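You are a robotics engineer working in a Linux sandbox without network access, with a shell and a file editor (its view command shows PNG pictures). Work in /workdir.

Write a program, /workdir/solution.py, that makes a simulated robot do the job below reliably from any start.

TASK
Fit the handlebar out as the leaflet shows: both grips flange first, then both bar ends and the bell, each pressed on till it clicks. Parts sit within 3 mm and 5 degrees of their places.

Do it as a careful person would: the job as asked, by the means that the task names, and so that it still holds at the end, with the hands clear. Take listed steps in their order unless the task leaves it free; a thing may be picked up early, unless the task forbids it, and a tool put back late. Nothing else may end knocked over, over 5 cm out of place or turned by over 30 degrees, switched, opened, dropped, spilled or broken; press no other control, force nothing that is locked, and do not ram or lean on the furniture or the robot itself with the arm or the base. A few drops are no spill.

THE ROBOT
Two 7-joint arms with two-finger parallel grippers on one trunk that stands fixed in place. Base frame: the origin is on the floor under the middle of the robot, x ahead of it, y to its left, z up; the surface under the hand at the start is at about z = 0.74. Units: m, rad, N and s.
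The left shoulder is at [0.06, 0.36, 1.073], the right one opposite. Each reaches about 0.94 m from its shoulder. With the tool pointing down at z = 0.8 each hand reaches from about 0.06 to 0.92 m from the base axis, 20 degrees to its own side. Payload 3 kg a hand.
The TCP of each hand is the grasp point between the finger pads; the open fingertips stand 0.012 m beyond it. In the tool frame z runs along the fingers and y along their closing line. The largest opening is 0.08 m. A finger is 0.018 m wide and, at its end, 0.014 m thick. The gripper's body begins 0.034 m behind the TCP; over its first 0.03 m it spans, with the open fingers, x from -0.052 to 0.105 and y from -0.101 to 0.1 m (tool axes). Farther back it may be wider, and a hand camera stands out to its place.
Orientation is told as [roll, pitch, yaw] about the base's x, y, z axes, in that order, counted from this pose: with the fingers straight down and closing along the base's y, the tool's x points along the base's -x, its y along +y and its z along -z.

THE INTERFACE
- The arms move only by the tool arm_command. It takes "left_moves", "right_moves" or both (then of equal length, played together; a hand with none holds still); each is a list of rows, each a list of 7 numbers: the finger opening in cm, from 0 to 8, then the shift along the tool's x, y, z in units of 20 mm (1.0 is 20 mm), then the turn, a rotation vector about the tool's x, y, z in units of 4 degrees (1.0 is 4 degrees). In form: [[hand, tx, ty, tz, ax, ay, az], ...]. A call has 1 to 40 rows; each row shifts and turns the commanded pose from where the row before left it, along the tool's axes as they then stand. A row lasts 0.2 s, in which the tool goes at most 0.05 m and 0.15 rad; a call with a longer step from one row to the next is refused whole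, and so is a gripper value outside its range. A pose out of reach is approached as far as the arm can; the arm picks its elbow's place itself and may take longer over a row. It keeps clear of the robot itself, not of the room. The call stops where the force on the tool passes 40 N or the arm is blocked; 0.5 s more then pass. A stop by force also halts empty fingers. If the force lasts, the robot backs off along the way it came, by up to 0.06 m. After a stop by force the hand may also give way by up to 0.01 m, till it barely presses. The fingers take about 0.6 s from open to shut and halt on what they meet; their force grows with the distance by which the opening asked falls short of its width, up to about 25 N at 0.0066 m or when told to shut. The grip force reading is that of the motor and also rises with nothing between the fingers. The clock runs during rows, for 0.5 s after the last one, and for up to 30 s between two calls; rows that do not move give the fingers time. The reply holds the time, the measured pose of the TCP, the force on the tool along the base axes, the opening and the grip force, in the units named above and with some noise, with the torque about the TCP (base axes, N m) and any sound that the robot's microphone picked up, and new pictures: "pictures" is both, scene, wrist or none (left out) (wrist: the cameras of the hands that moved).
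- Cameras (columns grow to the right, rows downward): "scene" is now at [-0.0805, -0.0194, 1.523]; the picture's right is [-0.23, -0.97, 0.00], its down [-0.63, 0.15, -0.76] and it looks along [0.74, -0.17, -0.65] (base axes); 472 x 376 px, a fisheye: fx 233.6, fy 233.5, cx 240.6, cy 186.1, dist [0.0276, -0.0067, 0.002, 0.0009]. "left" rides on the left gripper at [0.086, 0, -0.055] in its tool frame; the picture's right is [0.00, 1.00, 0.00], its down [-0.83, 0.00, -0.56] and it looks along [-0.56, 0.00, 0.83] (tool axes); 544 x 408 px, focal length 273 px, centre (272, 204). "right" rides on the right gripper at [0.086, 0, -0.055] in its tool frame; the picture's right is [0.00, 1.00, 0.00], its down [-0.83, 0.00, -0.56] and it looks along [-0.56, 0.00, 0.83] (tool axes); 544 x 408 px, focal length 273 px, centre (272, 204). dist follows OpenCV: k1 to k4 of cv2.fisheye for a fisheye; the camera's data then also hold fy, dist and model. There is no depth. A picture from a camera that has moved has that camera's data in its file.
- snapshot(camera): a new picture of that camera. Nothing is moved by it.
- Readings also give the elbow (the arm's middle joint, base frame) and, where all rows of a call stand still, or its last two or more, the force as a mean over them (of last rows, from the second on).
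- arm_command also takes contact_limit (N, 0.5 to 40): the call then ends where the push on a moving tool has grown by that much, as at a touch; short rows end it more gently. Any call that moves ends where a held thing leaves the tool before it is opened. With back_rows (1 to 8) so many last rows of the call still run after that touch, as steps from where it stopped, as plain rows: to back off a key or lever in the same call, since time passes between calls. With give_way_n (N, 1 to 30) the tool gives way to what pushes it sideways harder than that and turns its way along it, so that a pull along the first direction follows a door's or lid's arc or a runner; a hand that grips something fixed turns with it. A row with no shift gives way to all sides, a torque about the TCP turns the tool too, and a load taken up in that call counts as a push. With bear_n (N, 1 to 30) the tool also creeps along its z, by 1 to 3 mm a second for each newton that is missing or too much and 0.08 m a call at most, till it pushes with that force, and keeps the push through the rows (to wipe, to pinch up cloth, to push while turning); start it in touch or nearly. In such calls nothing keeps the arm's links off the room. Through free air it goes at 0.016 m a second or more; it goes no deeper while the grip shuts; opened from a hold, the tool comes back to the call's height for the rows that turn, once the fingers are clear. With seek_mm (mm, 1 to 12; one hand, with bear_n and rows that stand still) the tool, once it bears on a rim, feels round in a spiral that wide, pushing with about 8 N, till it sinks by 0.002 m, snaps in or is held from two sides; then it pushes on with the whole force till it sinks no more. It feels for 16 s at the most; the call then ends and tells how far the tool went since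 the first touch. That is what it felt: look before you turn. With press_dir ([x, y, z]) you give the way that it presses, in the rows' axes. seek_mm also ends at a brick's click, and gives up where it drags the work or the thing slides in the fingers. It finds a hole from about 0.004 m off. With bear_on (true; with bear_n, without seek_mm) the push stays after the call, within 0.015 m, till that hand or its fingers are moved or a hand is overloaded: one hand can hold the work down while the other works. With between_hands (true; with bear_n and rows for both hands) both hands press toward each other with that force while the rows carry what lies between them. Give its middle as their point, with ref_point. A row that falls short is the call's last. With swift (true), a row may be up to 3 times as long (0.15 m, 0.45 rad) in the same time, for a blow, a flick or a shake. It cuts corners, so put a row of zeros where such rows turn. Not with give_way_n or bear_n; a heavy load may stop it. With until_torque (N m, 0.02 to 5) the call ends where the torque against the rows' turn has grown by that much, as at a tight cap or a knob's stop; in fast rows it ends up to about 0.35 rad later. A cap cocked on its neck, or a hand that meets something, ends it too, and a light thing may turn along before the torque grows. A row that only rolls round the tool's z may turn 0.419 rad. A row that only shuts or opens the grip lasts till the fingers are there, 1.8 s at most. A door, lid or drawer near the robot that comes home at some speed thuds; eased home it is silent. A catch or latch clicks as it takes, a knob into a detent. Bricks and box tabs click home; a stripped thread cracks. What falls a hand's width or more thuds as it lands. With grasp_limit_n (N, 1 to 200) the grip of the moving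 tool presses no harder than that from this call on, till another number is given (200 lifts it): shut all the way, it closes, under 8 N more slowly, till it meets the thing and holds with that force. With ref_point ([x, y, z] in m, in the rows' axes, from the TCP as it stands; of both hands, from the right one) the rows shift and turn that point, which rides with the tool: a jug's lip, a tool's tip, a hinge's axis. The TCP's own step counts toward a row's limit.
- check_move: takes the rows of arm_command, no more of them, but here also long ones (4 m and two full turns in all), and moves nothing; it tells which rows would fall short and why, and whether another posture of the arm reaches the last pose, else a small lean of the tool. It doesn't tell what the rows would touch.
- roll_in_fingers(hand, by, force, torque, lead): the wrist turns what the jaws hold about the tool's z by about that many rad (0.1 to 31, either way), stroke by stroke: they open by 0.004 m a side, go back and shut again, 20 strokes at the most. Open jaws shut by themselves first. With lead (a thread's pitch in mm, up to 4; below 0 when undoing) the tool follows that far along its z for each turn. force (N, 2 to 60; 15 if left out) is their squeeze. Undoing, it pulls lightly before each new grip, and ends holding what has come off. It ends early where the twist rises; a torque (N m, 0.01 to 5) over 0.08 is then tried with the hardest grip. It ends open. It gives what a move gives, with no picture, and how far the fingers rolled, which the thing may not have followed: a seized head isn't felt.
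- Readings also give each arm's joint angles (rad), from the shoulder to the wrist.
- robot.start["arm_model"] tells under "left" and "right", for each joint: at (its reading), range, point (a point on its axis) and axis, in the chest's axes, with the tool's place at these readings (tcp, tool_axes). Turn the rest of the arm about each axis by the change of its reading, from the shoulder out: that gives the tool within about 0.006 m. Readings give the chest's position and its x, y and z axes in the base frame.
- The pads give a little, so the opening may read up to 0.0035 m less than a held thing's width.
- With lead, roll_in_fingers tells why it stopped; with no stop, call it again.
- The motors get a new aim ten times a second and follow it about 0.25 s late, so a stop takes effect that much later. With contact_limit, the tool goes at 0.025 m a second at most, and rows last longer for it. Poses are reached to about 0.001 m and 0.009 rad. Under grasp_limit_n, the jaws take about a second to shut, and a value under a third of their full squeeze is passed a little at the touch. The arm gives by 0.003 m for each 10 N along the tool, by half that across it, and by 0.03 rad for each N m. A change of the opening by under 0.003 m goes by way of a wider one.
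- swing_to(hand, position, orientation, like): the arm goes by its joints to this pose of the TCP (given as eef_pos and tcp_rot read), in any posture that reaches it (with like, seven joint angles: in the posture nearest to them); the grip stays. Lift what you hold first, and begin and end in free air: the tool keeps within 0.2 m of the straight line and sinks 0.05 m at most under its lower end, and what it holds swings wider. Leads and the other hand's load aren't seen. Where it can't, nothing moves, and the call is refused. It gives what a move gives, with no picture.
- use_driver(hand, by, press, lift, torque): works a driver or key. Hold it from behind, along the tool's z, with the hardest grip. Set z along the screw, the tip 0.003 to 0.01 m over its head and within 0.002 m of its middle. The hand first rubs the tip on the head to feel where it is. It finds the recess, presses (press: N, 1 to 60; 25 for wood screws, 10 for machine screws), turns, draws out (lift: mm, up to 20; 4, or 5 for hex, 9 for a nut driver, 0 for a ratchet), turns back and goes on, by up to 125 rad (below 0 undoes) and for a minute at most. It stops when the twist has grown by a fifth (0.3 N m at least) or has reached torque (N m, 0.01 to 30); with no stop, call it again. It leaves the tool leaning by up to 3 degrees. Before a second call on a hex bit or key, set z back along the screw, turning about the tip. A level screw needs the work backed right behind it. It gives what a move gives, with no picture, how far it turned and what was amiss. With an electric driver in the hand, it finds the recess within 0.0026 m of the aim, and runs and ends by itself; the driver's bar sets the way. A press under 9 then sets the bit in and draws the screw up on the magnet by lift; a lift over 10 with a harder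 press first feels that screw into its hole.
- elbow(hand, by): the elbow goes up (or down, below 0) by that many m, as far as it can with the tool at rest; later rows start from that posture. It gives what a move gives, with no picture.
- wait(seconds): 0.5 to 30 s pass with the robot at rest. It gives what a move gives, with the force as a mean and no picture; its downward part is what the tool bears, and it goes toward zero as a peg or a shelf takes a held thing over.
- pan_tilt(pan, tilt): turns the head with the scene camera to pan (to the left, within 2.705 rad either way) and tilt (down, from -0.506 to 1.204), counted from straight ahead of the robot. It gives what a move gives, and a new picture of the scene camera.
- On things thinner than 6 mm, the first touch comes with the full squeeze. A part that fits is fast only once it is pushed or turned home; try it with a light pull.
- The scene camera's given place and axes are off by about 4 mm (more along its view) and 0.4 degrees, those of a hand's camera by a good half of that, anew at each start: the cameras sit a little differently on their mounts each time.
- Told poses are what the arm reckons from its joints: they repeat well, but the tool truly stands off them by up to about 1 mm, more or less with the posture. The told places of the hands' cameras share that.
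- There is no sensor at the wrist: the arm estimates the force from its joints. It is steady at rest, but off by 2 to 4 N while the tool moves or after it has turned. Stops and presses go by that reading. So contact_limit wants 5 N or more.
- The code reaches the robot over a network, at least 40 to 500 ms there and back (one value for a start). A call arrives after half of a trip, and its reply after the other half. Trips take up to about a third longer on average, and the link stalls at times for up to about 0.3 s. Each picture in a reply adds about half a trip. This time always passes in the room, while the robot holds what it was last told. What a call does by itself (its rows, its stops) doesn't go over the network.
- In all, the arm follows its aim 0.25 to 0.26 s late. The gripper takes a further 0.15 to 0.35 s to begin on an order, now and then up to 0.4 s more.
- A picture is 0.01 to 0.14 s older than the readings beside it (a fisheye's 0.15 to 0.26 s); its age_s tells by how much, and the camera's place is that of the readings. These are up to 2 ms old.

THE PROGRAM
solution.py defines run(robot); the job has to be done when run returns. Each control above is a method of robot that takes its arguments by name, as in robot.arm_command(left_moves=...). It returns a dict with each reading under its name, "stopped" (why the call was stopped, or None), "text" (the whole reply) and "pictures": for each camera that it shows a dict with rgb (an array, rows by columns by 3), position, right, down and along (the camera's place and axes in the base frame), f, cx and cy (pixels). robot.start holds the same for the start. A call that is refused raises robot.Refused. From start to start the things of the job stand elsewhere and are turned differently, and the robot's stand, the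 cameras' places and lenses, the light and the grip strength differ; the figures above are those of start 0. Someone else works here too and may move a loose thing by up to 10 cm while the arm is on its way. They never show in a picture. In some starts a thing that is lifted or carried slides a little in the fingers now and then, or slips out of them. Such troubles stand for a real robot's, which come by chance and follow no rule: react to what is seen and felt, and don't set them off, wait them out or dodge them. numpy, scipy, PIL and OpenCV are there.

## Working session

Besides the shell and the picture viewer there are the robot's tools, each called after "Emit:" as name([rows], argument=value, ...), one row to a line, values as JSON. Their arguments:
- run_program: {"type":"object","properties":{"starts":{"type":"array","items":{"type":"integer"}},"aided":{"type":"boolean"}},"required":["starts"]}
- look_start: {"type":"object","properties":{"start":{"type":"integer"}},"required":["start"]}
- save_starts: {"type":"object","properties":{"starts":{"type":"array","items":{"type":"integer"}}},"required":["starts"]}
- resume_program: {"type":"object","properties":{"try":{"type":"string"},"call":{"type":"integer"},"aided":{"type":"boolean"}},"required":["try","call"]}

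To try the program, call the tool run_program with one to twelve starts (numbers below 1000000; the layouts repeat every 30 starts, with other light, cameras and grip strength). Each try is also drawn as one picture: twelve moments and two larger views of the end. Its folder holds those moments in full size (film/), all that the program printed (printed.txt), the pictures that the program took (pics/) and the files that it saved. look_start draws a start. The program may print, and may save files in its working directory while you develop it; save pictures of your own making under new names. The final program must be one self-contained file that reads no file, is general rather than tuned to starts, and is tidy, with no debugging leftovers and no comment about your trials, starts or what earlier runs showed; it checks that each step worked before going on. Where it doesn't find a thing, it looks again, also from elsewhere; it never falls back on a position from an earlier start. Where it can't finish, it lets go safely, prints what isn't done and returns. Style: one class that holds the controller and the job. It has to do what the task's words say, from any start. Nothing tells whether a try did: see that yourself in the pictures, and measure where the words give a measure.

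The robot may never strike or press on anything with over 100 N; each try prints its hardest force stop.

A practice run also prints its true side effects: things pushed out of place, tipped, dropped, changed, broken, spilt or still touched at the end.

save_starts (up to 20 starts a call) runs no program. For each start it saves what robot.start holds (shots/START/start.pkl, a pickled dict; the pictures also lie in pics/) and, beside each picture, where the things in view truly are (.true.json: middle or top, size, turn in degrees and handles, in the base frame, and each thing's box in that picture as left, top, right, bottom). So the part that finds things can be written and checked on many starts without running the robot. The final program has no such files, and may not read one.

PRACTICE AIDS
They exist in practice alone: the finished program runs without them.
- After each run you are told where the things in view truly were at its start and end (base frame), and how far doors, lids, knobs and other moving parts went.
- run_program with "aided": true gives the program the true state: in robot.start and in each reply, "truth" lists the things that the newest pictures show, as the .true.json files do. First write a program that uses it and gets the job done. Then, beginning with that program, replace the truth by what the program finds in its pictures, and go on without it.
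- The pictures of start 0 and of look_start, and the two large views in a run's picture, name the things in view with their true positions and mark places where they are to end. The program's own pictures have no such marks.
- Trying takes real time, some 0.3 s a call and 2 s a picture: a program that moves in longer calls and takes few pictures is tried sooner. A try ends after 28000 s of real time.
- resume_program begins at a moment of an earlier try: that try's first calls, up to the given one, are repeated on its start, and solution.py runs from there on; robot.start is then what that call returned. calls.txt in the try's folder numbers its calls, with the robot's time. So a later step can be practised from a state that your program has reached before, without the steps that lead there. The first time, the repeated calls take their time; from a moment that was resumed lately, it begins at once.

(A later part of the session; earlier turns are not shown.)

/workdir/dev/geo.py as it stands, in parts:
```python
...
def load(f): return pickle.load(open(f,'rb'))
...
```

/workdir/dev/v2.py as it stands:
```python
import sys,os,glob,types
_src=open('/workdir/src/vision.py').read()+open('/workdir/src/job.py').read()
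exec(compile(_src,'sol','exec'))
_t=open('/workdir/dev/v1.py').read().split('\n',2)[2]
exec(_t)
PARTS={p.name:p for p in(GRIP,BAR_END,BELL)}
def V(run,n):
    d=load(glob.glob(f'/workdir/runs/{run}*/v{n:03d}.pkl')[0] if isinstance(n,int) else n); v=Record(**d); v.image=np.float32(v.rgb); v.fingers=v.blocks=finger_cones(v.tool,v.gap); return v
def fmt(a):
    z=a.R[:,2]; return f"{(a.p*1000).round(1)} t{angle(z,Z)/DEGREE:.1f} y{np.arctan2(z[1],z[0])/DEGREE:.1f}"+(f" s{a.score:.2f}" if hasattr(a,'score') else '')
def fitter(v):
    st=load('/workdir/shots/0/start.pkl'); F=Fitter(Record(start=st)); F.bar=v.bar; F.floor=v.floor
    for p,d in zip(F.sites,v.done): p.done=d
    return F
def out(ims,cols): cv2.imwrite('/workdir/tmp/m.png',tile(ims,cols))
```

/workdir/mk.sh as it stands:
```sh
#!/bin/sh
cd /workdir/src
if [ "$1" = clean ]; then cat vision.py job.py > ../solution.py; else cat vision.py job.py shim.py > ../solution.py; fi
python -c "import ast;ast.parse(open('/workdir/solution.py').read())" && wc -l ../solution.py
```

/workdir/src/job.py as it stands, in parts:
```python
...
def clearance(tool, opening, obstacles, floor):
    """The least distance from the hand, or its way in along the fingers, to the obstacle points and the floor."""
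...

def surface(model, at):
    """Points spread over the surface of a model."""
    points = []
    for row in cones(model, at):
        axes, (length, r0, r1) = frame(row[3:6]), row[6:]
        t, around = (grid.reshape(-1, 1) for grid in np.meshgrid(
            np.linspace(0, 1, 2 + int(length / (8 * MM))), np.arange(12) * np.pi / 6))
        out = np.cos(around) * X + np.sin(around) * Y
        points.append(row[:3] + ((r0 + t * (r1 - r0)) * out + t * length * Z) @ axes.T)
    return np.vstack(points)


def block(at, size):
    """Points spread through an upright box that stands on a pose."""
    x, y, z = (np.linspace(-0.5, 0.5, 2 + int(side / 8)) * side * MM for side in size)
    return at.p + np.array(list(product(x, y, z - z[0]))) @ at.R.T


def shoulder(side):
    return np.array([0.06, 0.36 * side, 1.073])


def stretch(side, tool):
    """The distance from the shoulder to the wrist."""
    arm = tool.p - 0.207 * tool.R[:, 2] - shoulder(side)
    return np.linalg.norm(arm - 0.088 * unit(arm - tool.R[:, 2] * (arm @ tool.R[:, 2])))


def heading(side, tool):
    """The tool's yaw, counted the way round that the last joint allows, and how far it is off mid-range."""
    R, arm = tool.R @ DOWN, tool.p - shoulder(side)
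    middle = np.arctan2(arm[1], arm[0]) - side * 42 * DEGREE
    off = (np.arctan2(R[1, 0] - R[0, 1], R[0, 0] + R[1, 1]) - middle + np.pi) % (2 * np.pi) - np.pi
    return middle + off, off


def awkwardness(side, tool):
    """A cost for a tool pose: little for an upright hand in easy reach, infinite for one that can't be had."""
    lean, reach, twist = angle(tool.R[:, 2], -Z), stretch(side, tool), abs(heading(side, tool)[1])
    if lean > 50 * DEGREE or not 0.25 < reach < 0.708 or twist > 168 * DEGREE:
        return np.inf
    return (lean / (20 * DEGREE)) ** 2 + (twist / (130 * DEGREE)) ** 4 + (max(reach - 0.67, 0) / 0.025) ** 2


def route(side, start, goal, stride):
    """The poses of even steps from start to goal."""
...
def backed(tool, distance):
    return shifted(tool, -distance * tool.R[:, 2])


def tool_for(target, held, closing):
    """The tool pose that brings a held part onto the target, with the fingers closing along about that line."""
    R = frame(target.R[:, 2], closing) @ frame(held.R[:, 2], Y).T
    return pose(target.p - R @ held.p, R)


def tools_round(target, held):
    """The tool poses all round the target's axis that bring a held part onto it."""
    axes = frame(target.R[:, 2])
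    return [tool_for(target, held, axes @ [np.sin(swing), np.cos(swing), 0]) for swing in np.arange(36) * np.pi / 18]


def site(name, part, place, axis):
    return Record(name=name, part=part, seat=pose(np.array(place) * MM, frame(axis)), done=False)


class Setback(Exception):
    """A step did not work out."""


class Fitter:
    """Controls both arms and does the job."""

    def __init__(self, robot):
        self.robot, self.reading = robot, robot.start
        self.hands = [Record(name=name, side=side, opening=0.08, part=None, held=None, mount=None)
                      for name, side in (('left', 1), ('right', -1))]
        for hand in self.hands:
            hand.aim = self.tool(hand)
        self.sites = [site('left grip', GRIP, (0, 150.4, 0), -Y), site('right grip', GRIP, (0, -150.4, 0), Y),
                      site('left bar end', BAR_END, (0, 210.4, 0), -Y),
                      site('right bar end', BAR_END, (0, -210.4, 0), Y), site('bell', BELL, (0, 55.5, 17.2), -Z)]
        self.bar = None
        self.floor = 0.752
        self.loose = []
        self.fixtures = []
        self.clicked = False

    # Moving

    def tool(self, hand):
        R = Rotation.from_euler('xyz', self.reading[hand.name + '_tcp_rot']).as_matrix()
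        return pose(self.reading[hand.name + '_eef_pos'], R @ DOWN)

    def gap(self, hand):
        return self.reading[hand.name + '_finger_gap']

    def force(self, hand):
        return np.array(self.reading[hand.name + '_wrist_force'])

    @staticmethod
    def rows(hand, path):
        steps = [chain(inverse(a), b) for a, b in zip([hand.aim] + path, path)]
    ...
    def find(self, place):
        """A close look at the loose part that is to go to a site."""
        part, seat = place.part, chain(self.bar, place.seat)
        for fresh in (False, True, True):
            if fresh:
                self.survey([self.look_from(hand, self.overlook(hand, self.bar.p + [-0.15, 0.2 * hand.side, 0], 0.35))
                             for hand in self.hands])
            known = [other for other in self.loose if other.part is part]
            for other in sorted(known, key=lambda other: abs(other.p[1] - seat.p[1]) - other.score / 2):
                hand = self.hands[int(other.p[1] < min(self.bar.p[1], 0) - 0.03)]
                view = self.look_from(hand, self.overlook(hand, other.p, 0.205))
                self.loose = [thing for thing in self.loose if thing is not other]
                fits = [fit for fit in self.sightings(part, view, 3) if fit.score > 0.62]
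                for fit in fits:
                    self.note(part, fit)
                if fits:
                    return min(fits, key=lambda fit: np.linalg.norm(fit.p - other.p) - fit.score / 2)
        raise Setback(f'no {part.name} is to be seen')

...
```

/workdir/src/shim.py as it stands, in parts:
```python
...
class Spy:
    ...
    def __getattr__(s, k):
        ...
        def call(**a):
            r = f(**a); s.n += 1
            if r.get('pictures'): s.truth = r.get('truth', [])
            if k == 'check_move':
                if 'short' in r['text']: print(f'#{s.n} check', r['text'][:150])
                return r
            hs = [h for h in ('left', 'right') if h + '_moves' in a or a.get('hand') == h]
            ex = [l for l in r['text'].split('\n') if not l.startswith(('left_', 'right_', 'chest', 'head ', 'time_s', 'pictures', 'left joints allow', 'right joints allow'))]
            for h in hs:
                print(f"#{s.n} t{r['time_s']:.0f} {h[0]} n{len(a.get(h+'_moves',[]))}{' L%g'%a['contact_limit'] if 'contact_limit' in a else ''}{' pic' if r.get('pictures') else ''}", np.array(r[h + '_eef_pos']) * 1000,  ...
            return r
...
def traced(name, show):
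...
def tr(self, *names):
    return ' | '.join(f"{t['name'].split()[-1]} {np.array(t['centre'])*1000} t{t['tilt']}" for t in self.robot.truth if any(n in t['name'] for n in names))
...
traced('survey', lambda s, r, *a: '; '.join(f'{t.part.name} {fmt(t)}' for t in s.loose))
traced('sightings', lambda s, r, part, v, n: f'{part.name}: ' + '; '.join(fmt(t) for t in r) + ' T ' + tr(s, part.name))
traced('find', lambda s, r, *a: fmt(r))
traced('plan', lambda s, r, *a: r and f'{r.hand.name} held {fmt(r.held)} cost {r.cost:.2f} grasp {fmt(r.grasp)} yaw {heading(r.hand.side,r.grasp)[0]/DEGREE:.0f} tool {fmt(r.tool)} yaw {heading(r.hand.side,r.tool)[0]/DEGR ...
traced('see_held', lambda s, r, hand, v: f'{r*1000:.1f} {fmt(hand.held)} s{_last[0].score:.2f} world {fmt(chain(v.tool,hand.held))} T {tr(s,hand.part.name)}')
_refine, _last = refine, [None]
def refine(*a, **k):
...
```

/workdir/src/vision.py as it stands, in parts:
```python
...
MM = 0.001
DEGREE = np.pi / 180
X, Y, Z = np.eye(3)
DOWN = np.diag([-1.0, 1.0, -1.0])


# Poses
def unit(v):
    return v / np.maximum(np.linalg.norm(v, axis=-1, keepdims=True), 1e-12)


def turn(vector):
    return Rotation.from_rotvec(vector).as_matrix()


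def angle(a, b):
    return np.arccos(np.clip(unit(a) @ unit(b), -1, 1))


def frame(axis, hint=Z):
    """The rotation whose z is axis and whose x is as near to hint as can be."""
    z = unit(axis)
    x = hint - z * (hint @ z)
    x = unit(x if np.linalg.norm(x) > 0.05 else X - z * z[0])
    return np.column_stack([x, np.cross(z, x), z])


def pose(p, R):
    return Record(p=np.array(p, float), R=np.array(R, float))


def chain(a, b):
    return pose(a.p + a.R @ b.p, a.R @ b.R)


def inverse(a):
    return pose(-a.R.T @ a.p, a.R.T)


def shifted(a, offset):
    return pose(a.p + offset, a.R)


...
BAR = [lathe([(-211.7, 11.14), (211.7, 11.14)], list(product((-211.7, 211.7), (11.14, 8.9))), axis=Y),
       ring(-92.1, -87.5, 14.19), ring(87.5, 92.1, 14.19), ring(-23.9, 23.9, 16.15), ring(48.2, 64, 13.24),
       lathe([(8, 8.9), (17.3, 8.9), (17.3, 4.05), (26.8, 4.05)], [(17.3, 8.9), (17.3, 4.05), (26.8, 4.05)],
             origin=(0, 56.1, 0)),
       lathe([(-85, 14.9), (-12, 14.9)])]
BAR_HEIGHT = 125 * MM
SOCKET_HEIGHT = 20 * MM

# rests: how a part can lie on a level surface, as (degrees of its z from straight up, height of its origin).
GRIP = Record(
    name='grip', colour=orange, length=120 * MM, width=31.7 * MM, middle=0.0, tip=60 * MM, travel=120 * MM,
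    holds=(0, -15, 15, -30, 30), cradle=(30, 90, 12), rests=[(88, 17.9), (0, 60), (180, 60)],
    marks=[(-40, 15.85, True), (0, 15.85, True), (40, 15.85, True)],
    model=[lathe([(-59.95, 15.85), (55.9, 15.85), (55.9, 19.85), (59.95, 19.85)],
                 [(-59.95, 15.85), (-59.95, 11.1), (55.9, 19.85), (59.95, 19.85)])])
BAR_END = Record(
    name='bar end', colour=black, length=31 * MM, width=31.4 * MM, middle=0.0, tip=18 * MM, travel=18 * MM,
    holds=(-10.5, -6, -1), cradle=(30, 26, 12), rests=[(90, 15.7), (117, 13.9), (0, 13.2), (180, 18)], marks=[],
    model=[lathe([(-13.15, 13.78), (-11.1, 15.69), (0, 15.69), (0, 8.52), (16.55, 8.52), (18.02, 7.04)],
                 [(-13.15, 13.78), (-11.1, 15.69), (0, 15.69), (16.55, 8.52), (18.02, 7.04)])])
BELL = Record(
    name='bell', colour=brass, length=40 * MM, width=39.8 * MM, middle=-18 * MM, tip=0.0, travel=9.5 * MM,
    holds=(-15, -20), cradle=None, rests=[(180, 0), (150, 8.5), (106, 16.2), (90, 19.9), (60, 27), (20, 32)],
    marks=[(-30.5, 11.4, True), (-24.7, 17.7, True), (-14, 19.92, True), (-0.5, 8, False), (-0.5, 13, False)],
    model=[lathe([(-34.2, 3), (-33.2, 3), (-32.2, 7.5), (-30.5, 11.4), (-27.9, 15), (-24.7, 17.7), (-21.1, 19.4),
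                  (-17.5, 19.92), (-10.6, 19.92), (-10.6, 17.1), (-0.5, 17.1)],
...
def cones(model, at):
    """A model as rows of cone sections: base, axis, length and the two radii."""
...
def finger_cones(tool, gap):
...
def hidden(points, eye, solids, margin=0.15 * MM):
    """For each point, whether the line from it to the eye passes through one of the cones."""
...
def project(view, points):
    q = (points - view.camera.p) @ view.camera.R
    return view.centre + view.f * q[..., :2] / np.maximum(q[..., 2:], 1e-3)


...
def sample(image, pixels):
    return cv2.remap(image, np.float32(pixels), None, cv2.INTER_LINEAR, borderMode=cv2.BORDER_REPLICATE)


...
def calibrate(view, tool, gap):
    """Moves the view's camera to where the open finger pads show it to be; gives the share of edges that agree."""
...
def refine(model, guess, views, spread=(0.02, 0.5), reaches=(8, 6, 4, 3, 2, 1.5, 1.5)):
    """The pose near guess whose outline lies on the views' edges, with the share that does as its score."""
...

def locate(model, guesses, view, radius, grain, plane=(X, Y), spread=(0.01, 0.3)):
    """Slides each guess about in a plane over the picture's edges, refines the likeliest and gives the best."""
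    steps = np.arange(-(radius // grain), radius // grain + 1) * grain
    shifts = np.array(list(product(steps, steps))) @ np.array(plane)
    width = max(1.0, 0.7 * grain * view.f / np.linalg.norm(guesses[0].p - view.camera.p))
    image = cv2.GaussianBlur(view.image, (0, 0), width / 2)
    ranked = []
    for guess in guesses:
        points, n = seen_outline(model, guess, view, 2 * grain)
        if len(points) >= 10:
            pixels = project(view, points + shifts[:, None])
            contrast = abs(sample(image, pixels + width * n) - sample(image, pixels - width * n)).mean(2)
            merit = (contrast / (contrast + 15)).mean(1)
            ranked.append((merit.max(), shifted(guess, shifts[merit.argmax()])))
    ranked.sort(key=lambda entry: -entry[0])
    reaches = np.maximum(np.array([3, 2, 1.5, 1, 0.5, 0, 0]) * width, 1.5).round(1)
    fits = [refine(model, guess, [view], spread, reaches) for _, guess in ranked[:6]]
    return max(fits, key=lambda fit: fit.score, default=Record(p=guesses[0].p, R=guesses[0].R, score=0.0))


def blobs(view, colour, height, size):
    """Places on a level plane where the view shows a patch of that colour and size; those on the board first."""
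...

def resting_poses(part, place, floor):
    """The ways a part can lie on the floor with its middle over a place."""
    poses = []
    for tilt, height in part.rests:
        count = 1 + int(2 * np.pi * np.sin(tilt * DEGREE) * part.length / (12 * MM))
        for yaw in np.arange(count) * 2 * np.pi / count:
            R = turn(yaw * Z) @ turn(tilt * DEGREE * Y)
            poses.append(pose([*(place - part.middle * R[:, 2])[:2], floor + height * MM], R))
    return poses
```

View /workdir/tmp/m.png

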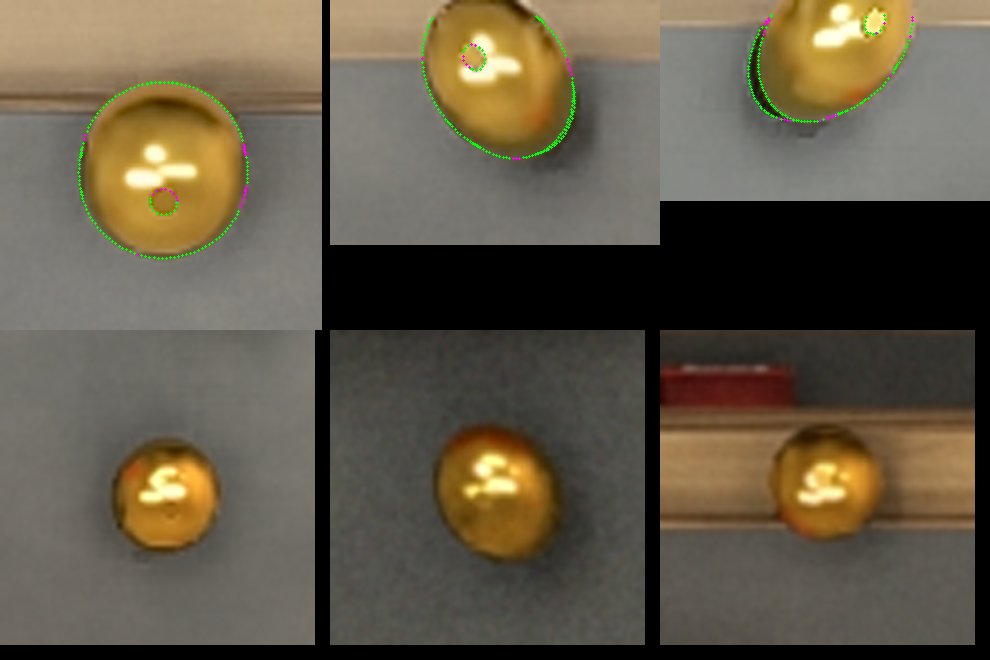

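```bash
cd /workdir; grep -h "stopped in row" runs/*/printed.txt | sed 's/.*stopped in row/stopped in row/' | cut -c1-420 | sed 's/row [0-9]*/row N/' | sort | uniq -c | sort -rn | head; tail -5 runs/009_start0/printed.txt | cut -c1-300; python - <<'E'
import json
for s in range(30):
    T={}
    for c in ('scene','left','right'):
        for t in json.load(open(f'/workdir/shots/{s}/pics/000_{c}.true.json'))['things']:
            T.setdefault(t['name'],[]).append(t)
    b=T['silver handlebar'][0]; e=T.get('brass bell',[None])[0]
    print(s,b['centre'][:2],e and ([round(e['centre'][i]-b['centre'][i],3) for i in (0,1)],e['centre'][2],e['tilt']), end=' | ')
E
```

```text
      2 stopped in row N (left hand): the force on the tool passed its limit at 45 N (the readings are from after the stop); the commanded pose is now the measured one']
      1 stopped in row N (right hand): the force on the tool changed by as much as was asked; the commanded pose now lies on the row's line, as far along as the tool got"]
      1 stopped in row N (left hand): the force on the tool passed its limit at 50 N (the readings are from after the stop); the commanded pose is now the measured one']
      1 stopped in row N (left hand): the force on the tool passed its limit at 46 N (the readings are from after the stop); the commanded pose is now the measured one']
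      1 stopped in row N (left hand): the force on the tool passed its limit at 40 N (the readings are from after the stop); the commanded pose is now the measured one']
      1 stopped in row N (left hand): the force on the tool changed by as much as was asked; the commanded pose now lies on the row's line, as far along as the tool got"]
  = find (0.4s) [412.   42.1 782.3] t12.4 y124.9 s0.75
  !! plan: there is no way to take hold of the bell
bell: there is no way to take hold of the bell
#229 t401 l n14 [ 401.2  401.  1053.2] [-0.2  0.  -0.3] F [-4.2, -1.3, 5.4] g80.1  
not done: ['bell']
0 [0.626, -0.02] ([-0.209, 0.06], 0.768, 0) | 1 [0.626, 0.03] ([-0.06, 0.309], 0.768, 0) | 2 [0.726, 0.03] ([-0.124, 0.038], 0.768, 0) | 3 [0.726, 0.03] ([-0.192, 0.028], 0.768, 0) | 4 [0.776, -0.07] ([-0.077, 0.204], 0.768, 0) | 5 [0.626, -0.02] ([-0.069, 0.179], 0.768, 0) | 6 [0.726, -0.02] ([-0.063, 0.277], 0.768, 0) | 7 [0.776, 0.03] ([-0.085, 0.205], 0.768, 0) | 8 [0.676, 0.08] ([-0.058, 0.149], 0.768, 0) | 9 [0.626, -0.02] ([-0.042, 0.239], 0.768, 0) | 10 [0.626, -0.12] ([-0.217, 0.122], 0.768, 0) | 11 [0.676, 0.03] ([-0.2, 0.039], 0.768, 0) | 12 [0.776, 0.08] ([-0.083, 0.239], 0.768, 0) | 13 [0.726, -0.07] ([-0.178, 0.262], 0.768, 0) | 14 [0.676, -0.02] ([-0.055, 0.099], 0.768, 0) | 15 [0.726, -0.12] ([-0.063, 0.179], 0.768, 0) | 16 [0.726, -0.07] ([-0.071, 0.223], 0.768, 0) | 17 [0.776, -0.02] ([-0.086, 0.048], 0.768, 0) | 18 [0.776, -0.12] ([-0.111, 0.043], 0.768, 0) | 19 [0.726, -0.12] ([-0.08, 0.019], 0.768, 0) | 20 [0.726, 0.03] ([-0.116, 0.06], 0.768, 0) | 21 [0.776, -0.02] ([-0.101, 0.063], 0.768, 0) | 22 [0.776, -0.02] ([-0.184, 0.032], 0.768, 0) | 23 [0.726, 0.03] ([-0.238, 0.245], 0.761, 24) | 24 [0.676, -0.02] ([-0.078, 0.08], 0.768, 0) | 25 [0.776, -0.12] ([-0.076,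 0.081], 0.768, 0) | 26 [0.626, 0.03] ([-0.06, 0.048], 0.768, 0) | 27 [0.776, -0.12] ([-0.129, 0.049], 0.768, 0) | Traceback (most recent call last):
  File "<stdin>", line 7, in <module>
KeyError: 'silver handlebar'
```

```bash
cd /workdir; python - <<'E'
s=open('src/vision.py').read()
s=s.replace("holds=(0, -15, 15, -30, 30), cradle=(30, 90, 12),","holds=(0, -15, 15, -30, 30), spare_holds=(-45, 45), cradle=(30, 90, 12),\n   ")
s=s.replace("""holds=(-10.5, -6, -1), cradle=(30, 26, 12), rests=[(90, 15.7), (117, 13.9), (0, 13.2), (180, 18)], marks=[],""",
"""holds=(-10.5,), spare_holds=(-6, -1, 3), cradle=(30, 26, 12),
    rests=[(90, 15.7), (117, 13.9), (0, 13.2), (180, 18)], marks=[],""")
s=s.replace("holds=(-15, -20), cradle=None, rests=","holds=(-17, -20), spare_holds=(-13, -9), cradle=None,\n    rests=")
s=s.replace("""# rests: how a part can lie on a level surface, as (degrees of its z from straight up, height of its origin).
""","""# holds: where along its z a part is gripped to be fitted; spare_holds also serve to lay it down anew.
# rests: how it can lie on a level surface, as (degrees of its z from straight up, height of its origin).
# marks: circles on its surface, as (height, radius, whether they are of the part's colour).
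""")
s=s.replace("""def locate(model, guesses, view, radius, grain, plane=(X, Y), spread=(0.01, 0.3)):""",
'''def colour_match(part, at, view):
    """1 where the part's marks have the colours they should in the view, down to 0 where none has."""
    if not part.marks:
        return 1.0
    around = np.arange(16) * np.pi / 8
    points = at.p + MM * np.array([(radius * np.cos(a), radius * np.sin(a), height)
                                   for height, radius, _ in part.marks for a in around]) @ at.R.T
    right = (part.colour(sample(view.image, project(view, points)[None]))[0] > 0.5) == np.repeat(
        [mark[2] for mark in part.marks], len(around))
    seen = ~hidden(points, view.camera.p, np.vstack([cones(part.model, at), view.blocks]))
    return min((right[seen].sum() + 1) / (0.6 * seen.sum() + 1), 1)


def locate(model, guesses, view, radius, grain, plane=(X, Y), spread=(0.01, 0.3), judge=lambda at: 1):''')
s=s.replace("""            ranked.append((merit.max(), shifted(guess, shifts[merit.argmax()])))
""","""            best = shifted(guess, shifts[merit.argmax()])
            ranked.append((merit.max() * judge(best), best))
""")
s=s.replace("""    return max(fits, key=lambda fit: fit.score, default=""","""    for fit in fits:
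        fit.score *= judge(fit)
    return max(fits, key=lambda fit: fit.score, default=""")
open('src/vision.py','w').write(s)

j=open('src/job.py').read()
head=j[:j.index("def site(name")]
body='''def site(name, part, place, axis):
    """A place on the bar. Its tool is the pose in which a hand last pressed a part on there."""
    return Record(name=name, part=part, seat=pose(np.array(place) * MM, frame(axis)), hand=None, tool=None,
                  fast=False, done=False)


class Setback(Exception):
    """A step did not work out."""


class Fitter:
    """Controls both arms and does the job."""

    def __init__(self, robot):
        self.robot, self.reading = robot, robot.start
        self.hands = [Record(name=name, side=side, opening=0.08, mount=None, part=None, held=None, docked=False)
                      for name, side in (('left', 1), ('right', -1))]
        for hand in self.hands:
            hand.aim = self.tool(hand)
        self.sites = [site('left grip', GRIP, (0, 151.9, 0), -Y), site('right grip', GRIP, (0, -151.9, 0), Y),
                      site('left bar end', BAR_END, (0, 211.7, 0), -Y),
                      site('right bar end', BAR_END, (0, -211.7, 0), Y), site('bell', BELL, (0, 56.1, 17.3), -Z)]
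        self.bar = None
        self.floor = 0.752
        self.loose = []
        self.fixtures = []
        self.clicked = False

    # Moving

    def tool(self, hand):
        R = Rotation.from_euler('xyz', self.reading[hand.name + '_tcp_rot']).as_matrix()
        return pose(self.reading[hand.name + '_eef_pos'], R @ DOWN)

    def gap(self, hand):
        return self.reading[hand.name + '_finger_gap']

    def resistance(self, hand, direction):
        return -np.array(self.reading[hand.name + '_wrist_force']) @ direction

    @staticmethod
    def rows(hand, path):
        steps = [chain(inverse(a), b) for a, b in zip([hand.aim] + path, path)]
        return {hand.name + '_moves': [
            [100 * hand.opening, *(step.p / 0.02).tolist(),
             *(Rotation.from_matrix(step.R).as_rotvec() / (4 * DEGREE)).tolist()] for step in steps]}

    def move(self, hand, *goals, stride=0.03, rest=0, pictures='none', **limit):
        """Moves through the goals. With a contact_limit, tells whether it got there; any other stop is a setback."""
        path = [step for a, b in zip((hand.aim,) + goals, goals) for step in route(hand.side, a, b, stride)]
        path += [path[-1] if path else hand.aim] * rest
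        while path:
            leg, path = path[:40], path[40:]
            self.reading = self.robot.arm_command(**self.rows(hand, leg), **limit,
                                                  pictures='none' if path else pictures)
            self.clicked |= bool(re.search(r'heard:.*(snap|click)', self.reading['text']))
            stopped, tool = self.reading['stopped'], self.tool(hand)
            touched = bool(stopped) and "row's line" in stopped
            if touched:
                way = unit(leg[-1].p - hand.aim.p)
                hand.aim = pose(hand.aim.p + (tool.p - hand.aim.p) @ way * way, leg[-1].R)
            else:
                hand.aim = tool if stopped or np.linalg.norm(tool.p - leg[-1].p) > 25 * MM else leg[-1]
            if hand.part and self.gap(hand) < 0.7 * hand.part.width:
                raise Setback(f'the {hand.part.name} has slipped')
            if touched:
                return False
            if stopped:
                raise Setback(f'the {hand.name} arm {stopped}')
        return True

    def feel(self, hand, goal, stride=4 * MM, limit=8):
        """Goes straight to the goal unless something stands in the way; tells whether it got there."""
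        way = unit(goal.p - hand.aim.p)
        for _ in range(5):
            if self.move(hand, goal, stride=stride, contact_limit=limit):
                return True
            self.move(hand, rest=3)
            if self.resistance(hand, way) > limit - 3:
                break
        return False

    def settle(self, hand, goal):
        """Moves to a pose in free air and takes out what the arm still misses it by."""
        self.move(hand, goal, stride=0.015)
        for _ in range(3):
            miss = goal.p - self.tool(hand).p
            if np.linalg.norm(miss) < 1.1 * MM:
                break
            self.move(hand, shifted(hand.aim, 0.7 * miss))

    def set_fingers(self, hand, opening):
        hand.opening = opening
        self.move(hand, rest=4)

    def aloft(self, tool):
        """The pose drawn back along the fingers till it is clear over the bar."""
        height = self.floor + BAR_HEIGHT + 75 * MM
        return backed(tool, max(height - tool.p[2], 0) / max(-tool.R[2, 2], 0.5))

    def travel(self, hand, goal, **options):
        """Goes up, across and down to the goal, with the other hand out of the way."""
        self.park(self.hands[hand is self.hands[0]])
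        self.move(hand, self.aloft(hand.aim), self.aloft(goal), goal, **options)

    def park(self, hand):
        goal = pose([0.4, 0.4 * hand.side, self.floor + 0.3], DOWN)
        if np.linalg.norm(hand.aim.p - goal.p) > 0.02:
            self.move(hand, self.aloft(hand.aim), goal)

    def reaches(self, hand, *goals):
        path = [step for a, b in zip((hand.aim,) + goals, goals) for step in route(hand.side, a, b, 0.3)[::-6][::-1]]
        return 'short' not in self.robot.check_move(**self.rows(hand, path))['text']

    # Seeing

    def view(self, hand):
        """The hand camera's picture in the last reading."""
        shot, tool = self.reading['pictures'][hand.name], self.tool(hand)
        told = pose(shot['position'], np.column_stack([shot['right'], shot['down'], shot['along']]))
        fingers = finger_cones(tool, self.gap(hand))
        return Record(image=np.float32(shot['rgb']), camera=chain(tool, hand.mount) if hand.mount else told,
                      f=shot['f'], centre=np.array([shot['cx'], shot['cy']]) - 0.5, tool=tool, fingers=fingers,
                      blocks=fingers)

    def look(self, hand, *goals):
        self.move(hand, *goals, rest=1, pictures='wrist')
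        return self.view(hand)

    def look_from(self, hand, tool):
        self.travel(hand, tool, rest=1, pictures='wrist')
        return self.view(hand)

    def calibrate_camera(self, hand):
        """Learns how the camera sits on its mount from where it sees the open fingers."""
        for nearer in (0, 0.1, 0.2):
            view = self.look(hand, pose([0.6 - nearer, 0.2 * hand.side, self.floor + 0.36], turn(0.25 * Y) @ DOWN))
            if calibrate(view, view.tool, self.gap(hand)) > 0.75:
                hand.mount = chain(inverse(view.tool), view.camera)
                return view
        raise Setback(f'the {hand.name} camera does not show the fingers clearly')

    def assembly(self):
        """The model of the bar with the parts that are on it."""
        return BAR + [Record(profile=piece.profile, rims=piece.rims, at=chain(place.seat, piece.at))
                      for place in self.sites if place.done for piece in place.part.model]

    def find_bar(self, views):
        for view in views:
            for place in blobs(view, white, self.floor + SOCKET_HEIGHT, 55 * MM)[:3]:
                guesses = [pose(place + (BAR_HEIGHT - SOCKET_HEIGHT) * Z, turn(yaw * DEGREE * Z))
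                           for yaw in range(-44, 45, 2)]
                found = locate(BAR, guesses, view, 36 * MM, 3 * MM, spread=(0.01, 0.05))
                if found.score > 0.6:
                    fits = [refine(BAR, pose(found.p, found.R @ turn(yaw * Z)), [view], (0.01, 0.05), (2, 1.5))
                            for yaw in (0, np.pi)]
                    self.bar = max(fits, key=lambda fit: fit.score)
                    self.floor = self.bar.p[2] - BAR_HEIGHT
                    self.fixtures.append(block(shifted(self.bar, -BAR_HEIGHT * Z), (57, 57, 41)))
                    return
        raise Setback('the handlebar is not to be seen')

    def sightings(self, part, view):
        """The loose parts of this kind that a view shows; they are noted as well."""
        view.blocks = np.vstack([view.fingers, cones(self.assembly(), self.bar)])
        places = blobs(view, part.colour, self.floor + 18 * MM, part.length)
        local = (places - self.bar.p) @ self.bar.R
        places = places[(places[:, 0] < self.bar.p[0] + 0.18) & (abs(local[:, :2]).max(1) > 35 * MM)]
        fits = [locate(part.model, resting_poses(part, place, self.floor + 2 * MM), view, part.length / 3,
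                       part.length / 30 + 0.5 * MM, judge=lambda at: colour_match(part, at, view))
                for place in places[:3]]
        fits = sorted((fit for fit in fits if fit.score > 0.5), key=lambda fit: fit.score)
        for fit in fits:
            fit.part = part
            self.loose = [other for other in self.loose
                          if other.part is not part or np.linalg.norm(other.p - fit.p) > 30 * MM] + [fit]
        return fits

    def survey(self, views):
        self.loose = []
        for part, view in product((GRIP, BELL, BAR_END), views):
            self.sightings(part, view)

    def note_cradles(self):
        """Counts the cradles, in which the parts are laid out, among the things to keep clear of."""
        for thing in self.loose:
            if thing.part.cradle and thing.score > 0.6:
                under = pose([*thing.p[:2], self.floor], frame(Z, np.cross(Z, thing.R[:, 2])))
                self.fixtures.append(block(under, thing.part.cradle))

    def overlook(self, hand, place, height, yaw=0.0):
        """A tool pose in reach from which the camera looks down on a place."""
        return within_reach(hand.side, pose([*place[:2], self.floor + height], turn(yaw * Z) @ DOWN), 0.69)

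    def look_about(self, sweep):
        """Views of the whole board, from other places in each sweep."""
        x, y, yaw = ((-0.15, 0.2, 0), (-0.28, 0.3, 0), (-0.05, 0.3, -90))[sweep]
        return [self.look_from(hand, self.overlook(hand, self.bar.p + [x, y * hand.side, 0], 0.33,
                                                   yaw * DEGREE * hand.side)) for hand in self.hands]

    def find(self, place):
        """A close look at the loose part that is to go to a site."""
        part, seat = place.part, chain(self.bar, place.seat)
        for sweep in range(4):
            if sweep:
                self.survey(self.look_about(sweep - 1))
            known = [other for other in self.loose if other.part is part]
            for other in sorted(known, key=lambda other: abs(other.p[1] - seat.p[1]) - other.score):
                hand = self.hands[int(other.p[1] < min(self.bar.p[1], 0) - 0.03)]
                yaw = (0, 0, -50, -100)[sweep] * DEGREE * hand.side
                view = self.look_from(hand, self.overlook(hand, other.p, 0.205, yaw))
                self.loose = [thing for thing in self.loose if thing is not other]
                fits = [fit for fit in self.sightings(part, view) if fit.score > 0.58]
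                if fits:
                    return min(fits, key=lambda fit: np.linalg.norm(fit.p - other.p) - fit.score)
        raise Setback(f'no {part.name} is to be seen')

    def see_held(self, hand, view):
        """Updates the pose of the part in the fingers; gives how far its tip was off from where it was thought."""
        part, before = hand.part, chain(view.tool, hand.held)
        fit = refine(part.model, before, [view], (0.005, 0.1))
        if fit.score < 0.6:
            guesses = [chain(view.tool, chain(pose([0, 0, 0], turn(pitch * DEGREE * Y)), hand.held))
                       for pitch in range(-40, 41, 4)]
            fit = locate(part.model, guesses, view, 15 * MM, 1.5 * MM, view.tool.R.T[[0, 2]], (0.005, 0.1))
        if fit.score < 0.5:
            raise Setback(f'the {part.name} is not seen clearly in the fingers')
        hand.held = chain(inverse(view.tool), fit)
        view.blocks = np.vstack([view.fingers, cones(part.model, fit)])
        return np.linalg.norm(fit.p - before.p + part.tip * (fit.R - before.R)[:, 2])

    def see_bar(self, views):
        """Updates the pose of the bar, which has some play in its socket."""
        model, foot = self.assembly(), pose(-0.11 * Z, np.eye(3))
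        guesses = [chain(chain(self.bar, foot), chain(pose([0, 0, 0], turn(tilt * DEGREE * X)), inverse(foot)))
                   for tilt in np.arange(-4, 4.1, 0.5)]
        fits = [refine(model, guess, views, (0.005, 0.03)) for guess in
                (self.bar, locate(model, guesses, views[0], 9 * MM, 1.5 * MM, spread=(0.005, 0.03)))]
        fit = max(fits, key=lambda fit: fit.score)
        if fit.score < 0.5:
            raise Setback('the handlebar is not seen clearly')
        self.bar = fit

    def sight(self, hand, place, tool):
        """Views of a site from both sides, with the hand over it and turned as it is for the press."""
        part, seat = place.part, chain(self.bar, place.seat)
        focus = seat.p + (part.tip - part.travel + 35 * MM) * seat.R[:, 2]
        for side, look in ((-1, self.look_from), (1, self.look)):
            over = focus - frame(-Z, tool.R[:, 0]) @ [25 * MM, side * 55 * MM, 0]
            yield look(hand, within_reach(hand.side, pose([*over[:2], tool.p[2] + 48 * MM], tool.R), 0.705))

    def inspect(self, place):
        """Looks at a site and notes whether it is done; gives the pose of the part that is on it, if one is."""
        part, views = place.part, list(self.sight(place.hand, place, place.tool))
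        seat = chain(self.bar, place.seat)
        guesses = [shifted(seat, -back * seat.R[:, 2]) for back in np.arange(0, part.travel, 6 * MM)]
        for view in views:
            view.blocks = np.vstack([view.fingers, cones(self.assembly(), self.bar)])
        fit = max((refine(part.model, locate(part.model, guesses, view, 9 * MM, 1.5 * MM), views, (0.005, 0.1))
                   for view in views), key=lambda fit: fit.score)
        if fit.score < 0.45:
            return None
        for view in views:
            view.blocks = np.vstack([view.fingers, cones(part.model, fit)])
        self.see_bar(views)
        off = chain(inverse(chain(self.bar, place.seat)), fit)
        place.done = place.fast and np.linalg.norm(off.p) < 3 * MM and angle(off.R[:, 2], Z) < 5 * DEGREE
        fit.part = part
        return fit

    # Planning

    def obstacles(self, without=None):
        return np.vstack([surface(self.assembly(), self.bar), *self.fixtures,
                          *(surface(other.part.model, other) for other in self.loose if other is not without)])

    def best_tool(self, hand, target, held, opening, obstacles, run_up=0.0):
        """The easiest tool pose, and its cost, at which the part is on the target and the hand is clear."""
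        best, least = None, np.inf
        options = [(max(awkwardness(hand.side, at) for at in (tool, shifted(tool, -run_up * target.R[:, 2]))), tool)
                   for tool in tools_round(target, held) if tool.R[2, 2] < -0.6]
        for cost, tool in sorted(options, key=lambda option: option[0]):
            if cost >= least:
                break
            cost += crowding(clearance(tool, opening, obstacles, self.floor))
            if cost < least:
                best, least = tool, cost
        return best, least

    def grasps(self, thing, holds):
        """The ways to take hold of a part where it lies, the easiest first."""
        part, around, found = thing.part, self.obstacles(thing), []
        for hand, hold, pitch in product(self.hands, holds, np.arange(-180, 180, 10) * DEGREE):
            R = turn(pitch * Y)
            held = pose(-hold * MM * R[:, 2], R)
            grasp, cost = self.best_tool(hand, thing, held, part.width + 12 * MM, around)
            if grasp:
                found.append(Record(hand=hand, held=held, grasp=grasp, cost=cost + abs(hold - holds[0]) / 20))
        return sorted(found, key=lambda plan: plan.cost)

    def lay_tool(self, hand, part, held, axis, obstacles):
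        """The tool pose, and its cost, that lays a held part on a free spot with its z as near to axis as can be."""
        spots = [self.bar.p + [x, y, 0] for x, y in product((-0.15, -0.11), (0, -0.04, 0.04, -0.08, 0.08))]
        spot = max(spots, key=lambda at: min(np.linalg.norm((obstacles - at)[:, :2], axis=1).min(), 0.08))
        options = []
        for yaw, lean in product(np.arange(0, 360, 15) * DEGREE, np.arange(-49, 50, 7) * DEGREE):
            R = turn(yaw * Z) @ DOWN @ turn(lean * Y)
            z = R @ held.R[:, 2]
            depth = (part.model[0].profile @ [-z[2], np.hypot(z[0], z[1])]).max()
            tool = pose([*(spot - part.middle * z)[:2], self.floor + depth] - R @ held.p, R)
            options.append((awkwardness(hand.side, tool) + angle(z, axis) / (3 * DEGREE), tool))
        for cost, tool in sorted(options, key=lambda option: option[0]):
            if cost < np.inf and clearance(tool, part.width + 20 * MM, obstacles, self.floor) > 0:
                return tool, cost
        return None, np.inf

    def plan(self, thing, place):
        """The grasp that best serves to press a part on; failing that, the one to lay it down handier with."""
        part, seat, around = place.part, chain(self.bar, place.seat), self.obstacles(thing)
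        for direct in (True, False):
            plans = self.grasps(thing, part.holds if direct else part.holds + part.spare_holds)[:40]
            for plan in plans:
                plan.tool, more = (self.best_tool(plan.hand, seat, plan.held, part.width + 12 * MM, around, part.travel)
                                   if direct else self.lay_tool(plan.hand, part, plan.held, seat.R[:, 2], around))
                plan.direct, plan.cost = direct, plan.cost + more
            for plan in sorted(plans, key=lambda plan: plan.cost)[:12]:
                lifted = self.aloft(plan.grasp)
                if plan.tool and self.reaches(plan.hand, lifted, plan.grasp, lifted, plan.tool):
                    return plan
        raise Setback(f'there is no way to take hold of the {part.name}')

    # The steps of the job

    def approach(self, thing, place):
        """Brings a hand over a part and looks again; gives the plan, the part's pose and the view."""
        part = place.part
        for _ in range(3):
            plan = self.plan(thing, place)
            plan.hand.opening = 0.08
            view = self.look_from(plan.hand, backed(plan.grasp, 45 * MM))
            view.blocks = np.vstack([view.fingers, cones(self.assembly(), self.bar)])
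            fit = locate(part.model, [thing], view, 9 * MM, 1.5 * MM, judge=lambda at: colour_match(part, at, view))
            if fit.score < 0.5:
                break
            turned = angle(fit.R[:, 2], thing.R[:, 2])
            thing.p, thing.R = fit.p, fit.R
            if turned < 8 * DEGREE:
                return plan, view
        raise Setback(f'the {part.name} does not lie as it did')

    def take(self, thing, place):
        """Shuts a hand on a part; gives the plan for it."""
        plan, view = self.approach(thing, place)
        hand, part = plan.hand, place.part
        grasp = tool_for(thing, plan.held, plan.grasp.R[:, 1])
        hand.opening = part.width + 12 * MM
        self.move(hand, backed(grasp, 32 * MM), rest=2)
        if not self.feel(hand, grasp):
            raise Setback(f'the hand met something beside the {part.name}')
        close = self.look(hand)
        close.blocks = np.vstack([close.fingers, cones(self.assembly(), self.bar)])
        fit = refine(part.model, thing, [view, close], (0.005, 0.1))
        if refine(part.model, fit, [close], (0.002, 0.03), (3, 2, 1.5)).score < 0.45:
            raise Setback(f'the {part.name} is not between the fingers')
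        self.settle(hand, tool_for(fit, plan.held, grasp.R[:, 1]))
        self.set_fingers(hand, 0.0)
        if abs(self.gap(hand) - part.width + 1.5 * MM) > 4 * MM:
            raise Setback(f'the fingers did not shut on the {part.name}')
        hand.part, hand.held = part, chain(inverse(self.tool(hand)), fit)
        self.loose = [other for other in self.loose if other is not thing]
        return plan

    def line_up(self, hand, place, closing):
        """Sights the site and brings the held part to just short of it."""
        part, views = hand.part, []
        for view in self.sight(hand, place, tool_for(chain(self.bar, place.seat), hand.held, closing)):
            self.see_held(hand, view)
            views.append(view)
        self.see_bar(views)
        seat = chain(self.bar, place.seat)
        short = -(part.travel + 7 * MM) * seat.R[:, 2]
        start = shifted(tool_for(seat, hand.held, closing), short)
        self.move(hand, pose([*start.p[:2], hand.aim.p[2]], start.R), stride=0.02)
        for _ in range(4):
            self.settle(hand, shifted(tool_for(seat, hand.held, closing), short))
            if self.see_held(hand, self.look(hand)) < 0.7 * MM:
                return
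        raise Setback(f'the {part.name} does not stay put in the fingers')

    def press(self, hand, place):
        """Pushes the held part along its axis till it clicks, or else draws it off; tells whether it is fast."""
        part, seat = hand.part, chain(self.bar, place.seat)
        axis = seat.R[:, 2]

        def to_go():
            return (seat.p - chain(self.tool(hand), hand.held).p) @ axis

        home = shifted(hand.aim, to_go() * axis)
        place.hand, place.tool, hand.docked, self.clicked = hand, home, True, False
        if to_go() < part.travel or self.feel(hand, shifted(home, (5 * MM - part.travel) * axis), 1.5 * MM, 9):
            self.feel(hand, shifted(home, -3 * MM * axis), limit=10)
            for _ in range(30):
                if self.clicked or self.resistance(hand, axis) > (PRESS if to_go() < 9 * MM else 10) or to_go() < -0.012:
                    break
                self.move(hand, shifted(hand.aim, 1.5 * MM * axis), rest=2)
        place.fast = self.clicked or not self.feel(hand, shifted(home, -(part.travel + 7 * MM) * axis), limit=12)
        hand.docked = place.fast
        return place.fast

    def lay_down(self, hand, tool):
        """Lowers what the hand holds till it rests on the board, and lets go of it."""
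        hand.part = None
        self.travel(hand, backed(tool, 30 * MM))
        self.feel(hand, backed(tool, -10 * MM), 2 * MM, 6)
        self.let_go(hand)

    def let_go(self, hand):
        hand.part, hand.docked = None, False
        self.move(hand, self.tool(hand))
        self.set_fingers(hand, min(self.gap(hand) + 20 * MM, 0.08))
        self.move(hand, backed(hand.aim, 40 * MM), stride=0.01)

    def free_hands(self, place):
        """Safely lets go of whatever a hand still holds."""
        for hand in self.hands:
            if hand.part and not hand.docked and self.gap(hand) > 5 * MM:
                axis = chain(self.bar, place.seat).R[:, 2]
                tool, _ = self.lay_tool(hand, hand.part, hand.held, axis, self.obstacles())
                self.lay_down(hand, tool)
            elif hand.opening == 0:
                self.let_go(hand)

    def attempt(self, place):
        """Takes the work at a site one stage further from how things stand."""
        self.free_hands(place)
        on_site = self.inspect(place) if place.tool else None
        if place.done:
            return
        plan = self.take(on_site or self.find(place), place)
        hand = plan.hand
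        if on_site and self.press(hand, place):
            return
        if not on_site:
            self.move(hand, backed(hand.aim, 30 * MM), stride=0.01)
        if not plan.direct:
            self.lay_down(hand, plan.tool)
            return
        for _ in range(3):
            self.line_up(hand, place, plan.tool.R[:, 1])
            if self.press(hand, place):
                return
        raise Setback('it did not click')

    def complete(self, place):
        for _ in range(12):
            try:
                self.attempt(place)
            except Setback as setback:
                print(f'{place.name}: {setback}')
            if place.done:
                return
        self.free_hands(place)
        raise Setback(f'giving up on the {place.name}')

    def run(self):
        try:
            views = [self.calibrate_camera(hand) for hand in self.hands]
            self.find_bar(views)
            self.survey(views)
            self.note_cradles()
            for place in self.sites:
                self.complete(place)
        except Setback as setback:
            print(setback)
        for hand in self.hands:
            self.park(hand)
        print('not done:', [place.name for place in self.sites if not place.done])


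def run(robot):
    Fitter(robot).run()
'''
head=head.replace('''def surface(model, at):''','''def crowding(room):
    """A cost for the room that is left round the hand."""
    return np.inf if room < -2 * MM else (max(10 * MM - room, 0) / (4 * MM)) ** 2


def surface(model, at):''')
head=head.replace('''def heading(side, tool):''','''def within_reach(side, tool, limit):
    """The tool pose drawn toward the shoulder till the arm's stretch is within the limit."""
    while stretch(side, tool) > limit:
        tool = shifted(tool, 5 * MM * unit((shoulder(side) - tool.p) * [1, 1, 0]))
    return tool


def heading(side, tool):''')
open('src/job.py','w').write(head+body)
s=open('src/vision.py').read()
s=s.replace("DOWN = np.diag([-1.0, 1.0, -1.0])\n","DOWN = np.diag([-1.0, 1.0, -1.0])\nPRESS = 24  # N, the most that a part is pressed on with\n")
open('src/vision.py','w').write(s)

h=open('src/shim.py').read()
h=h.replace("lambda s, r, part, v, n:","lambda s, r, part, v:")
h=h.replace("r and f'{r.hand.name} held","r and f'{r.hand.name} {\"\" if r.direct else \"RELAY\"} held")
h=h.replace("_refine, _last =","""traced('inspect', lambda s, r, p: f'{p.name} done={p.done} ' + (f'{fmt(r)} off {fmt(chain(inverse(chain(s.bar,p.seat)),r))}' if r else 'none') + ' T ' + tr(s, p.part.name))
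traced('press', lambda s, r, h, p: f'{p.name} fast={r} clicked={s.clicked}')
traced('approach', lambda s, r, t, p: fmt(t))
traced('take', lambda s, r, t, p: fmt(r.hand.held))
traced('lay_down', lambda s, r, *a: '')
_refine, _last =""")
h=h.replace("r['stopped'] or '', ex or '')","(r['stopped'] or '').replace(\"the force on the tool changed by as much as was asked; the commanded pose now lies on the row's line, as far along as the tool got\", 'TOUCH'), [e for e in ex if not e.startswith('stopped')] or '')")
open('src/shim.py','w').write(h)
E
./mk.sh; cat > tmp/a.py <<'E'
exec(open('/workdir/dev/v2.py').read())
for n in (1,2,224,225,226,227,228):
    v=V('009',n); F=fitter(v if n>2 else V('009',4))
    for p in (GRIP,BELL,BAR_END):
        print(n,p.name,'; '.join(fmt(f) for f in F.sightings(p,v)))
E
python tmp/a.py
```

```text
1033 ../solution.py
1 grip [ 489.1 -182.4  775.2] t86.0 y90.3 s0.55; [490.2 150.  777.7] t91.0 y-90.5 s0.88
1 bell [419.1  38.6 752.4] t176.8 y-112.9 s0.87
1 bar end [ 481.9 -145.7  772. ] t95.7 y-98.7 s0.56; [490.1 302.2 770.4] t90.3 y-90.2 s0.73
2 grip [ 485.9 -189.7  777.1] t89.7 y89.9 s0.82; [486.1 151.4 779.5] t91.5 y-90.8 s0.92
2 bell [415.7  40.8 754.5] t179.0 y-99.6 s0.83
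2 bar end [647.7 -62.2 771.3] t106.1 y18.0 s0.51; [667.  -78.9 765.2] t6.0 y-18.6 s0.54; [ 485.2 -342.5  772. ] t89.8 y89.9 s0.70
224 grip 
224 bell [415.1  40.1 753.3] t179.9 y24.3 s0.83
224 bar end 
225 grip 
225 bell [769.8 458.7 786.8] t26.3 y-106.8 s0.54; [422.2  40.8 756.5] t149.8 y3.3 s0.86
225 bar end 
226 grip 
226 bell [415.8  40.2 752.9] t178.3 y-2.1 s0.83
226 bar end 
227 grip 
227 bell [770.1 458.2 787.5] t28.1 y-98.3 s0.57; [415.8  40.2 753. ] t178.1 y-3.0 s0.83
227 bar end 
228 grip 
228 bell [770.8 459.6 786.2] t25.8 y-107.2 s0.56; [422.5  40.6 756.2] t149.6 y3.4 s0.86
228 bar end 
```

```bash
cd /workdir; python - <<'E'
s=open('src/vision.py').read()
s=s.replace('''def resting_poses(part, place, floor):''','''def locate_lying(part, guesses, view, radius, grain):
    """Locates a loose part, with a doubt going to the way it usually lies."""
    def judge(at):
        usual = abs(angle(at.R[:, 2], Z) / DEGREE - part.rests[0][0]) < 10
        return colour_match(part, at, view) * (1 if usual else 0.92)

    return locate(part.model, guesses, view, radius, grain, judge=judge)


def resting_poses(part, place, floor):''')
open('src/vision.py','w').write(s)
j=open('src/job.py').read()
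j=j.replace('''        fits = [locate(part.model, resting_poses(part, place, self.floor + 2 * MM), view, part.length / 3,
                       part.length / 30 + 0.5 * MM, judge=lambda at: colour_match(part, at, view))
                for place in places[:3]]
''','''        fits = [locate_lying(part, resting_poses(part, place, self.floor + 2 * MM), view, part.length / 3,
                             part.length / 30 + 0.5 * MM) for place in places[:3]]
''')
j=j.replace('''            fit = locate(part.model, [thing], view, 9 * MM, 1.5 * MM, judge=lambda at: colour_match(part, at, view))
''','''            others = resting_poses(part, thing.p + part.middle * thing.R[:, 2], self.floor)
            fit = max((locate_lying(part, guesses, view, 9 * MM, 1.5 * MM) for guesses in ([thing], others)),
                      key=lambda fit: fit.score - 0.05 * (angle(fit.R[:, 2], thing.R[:, 2]) > 8 * DEGREE))
''')
open('src/job.py','w').write(j)
E
./mk.sh
```

```text
1043 ../solution.py
```

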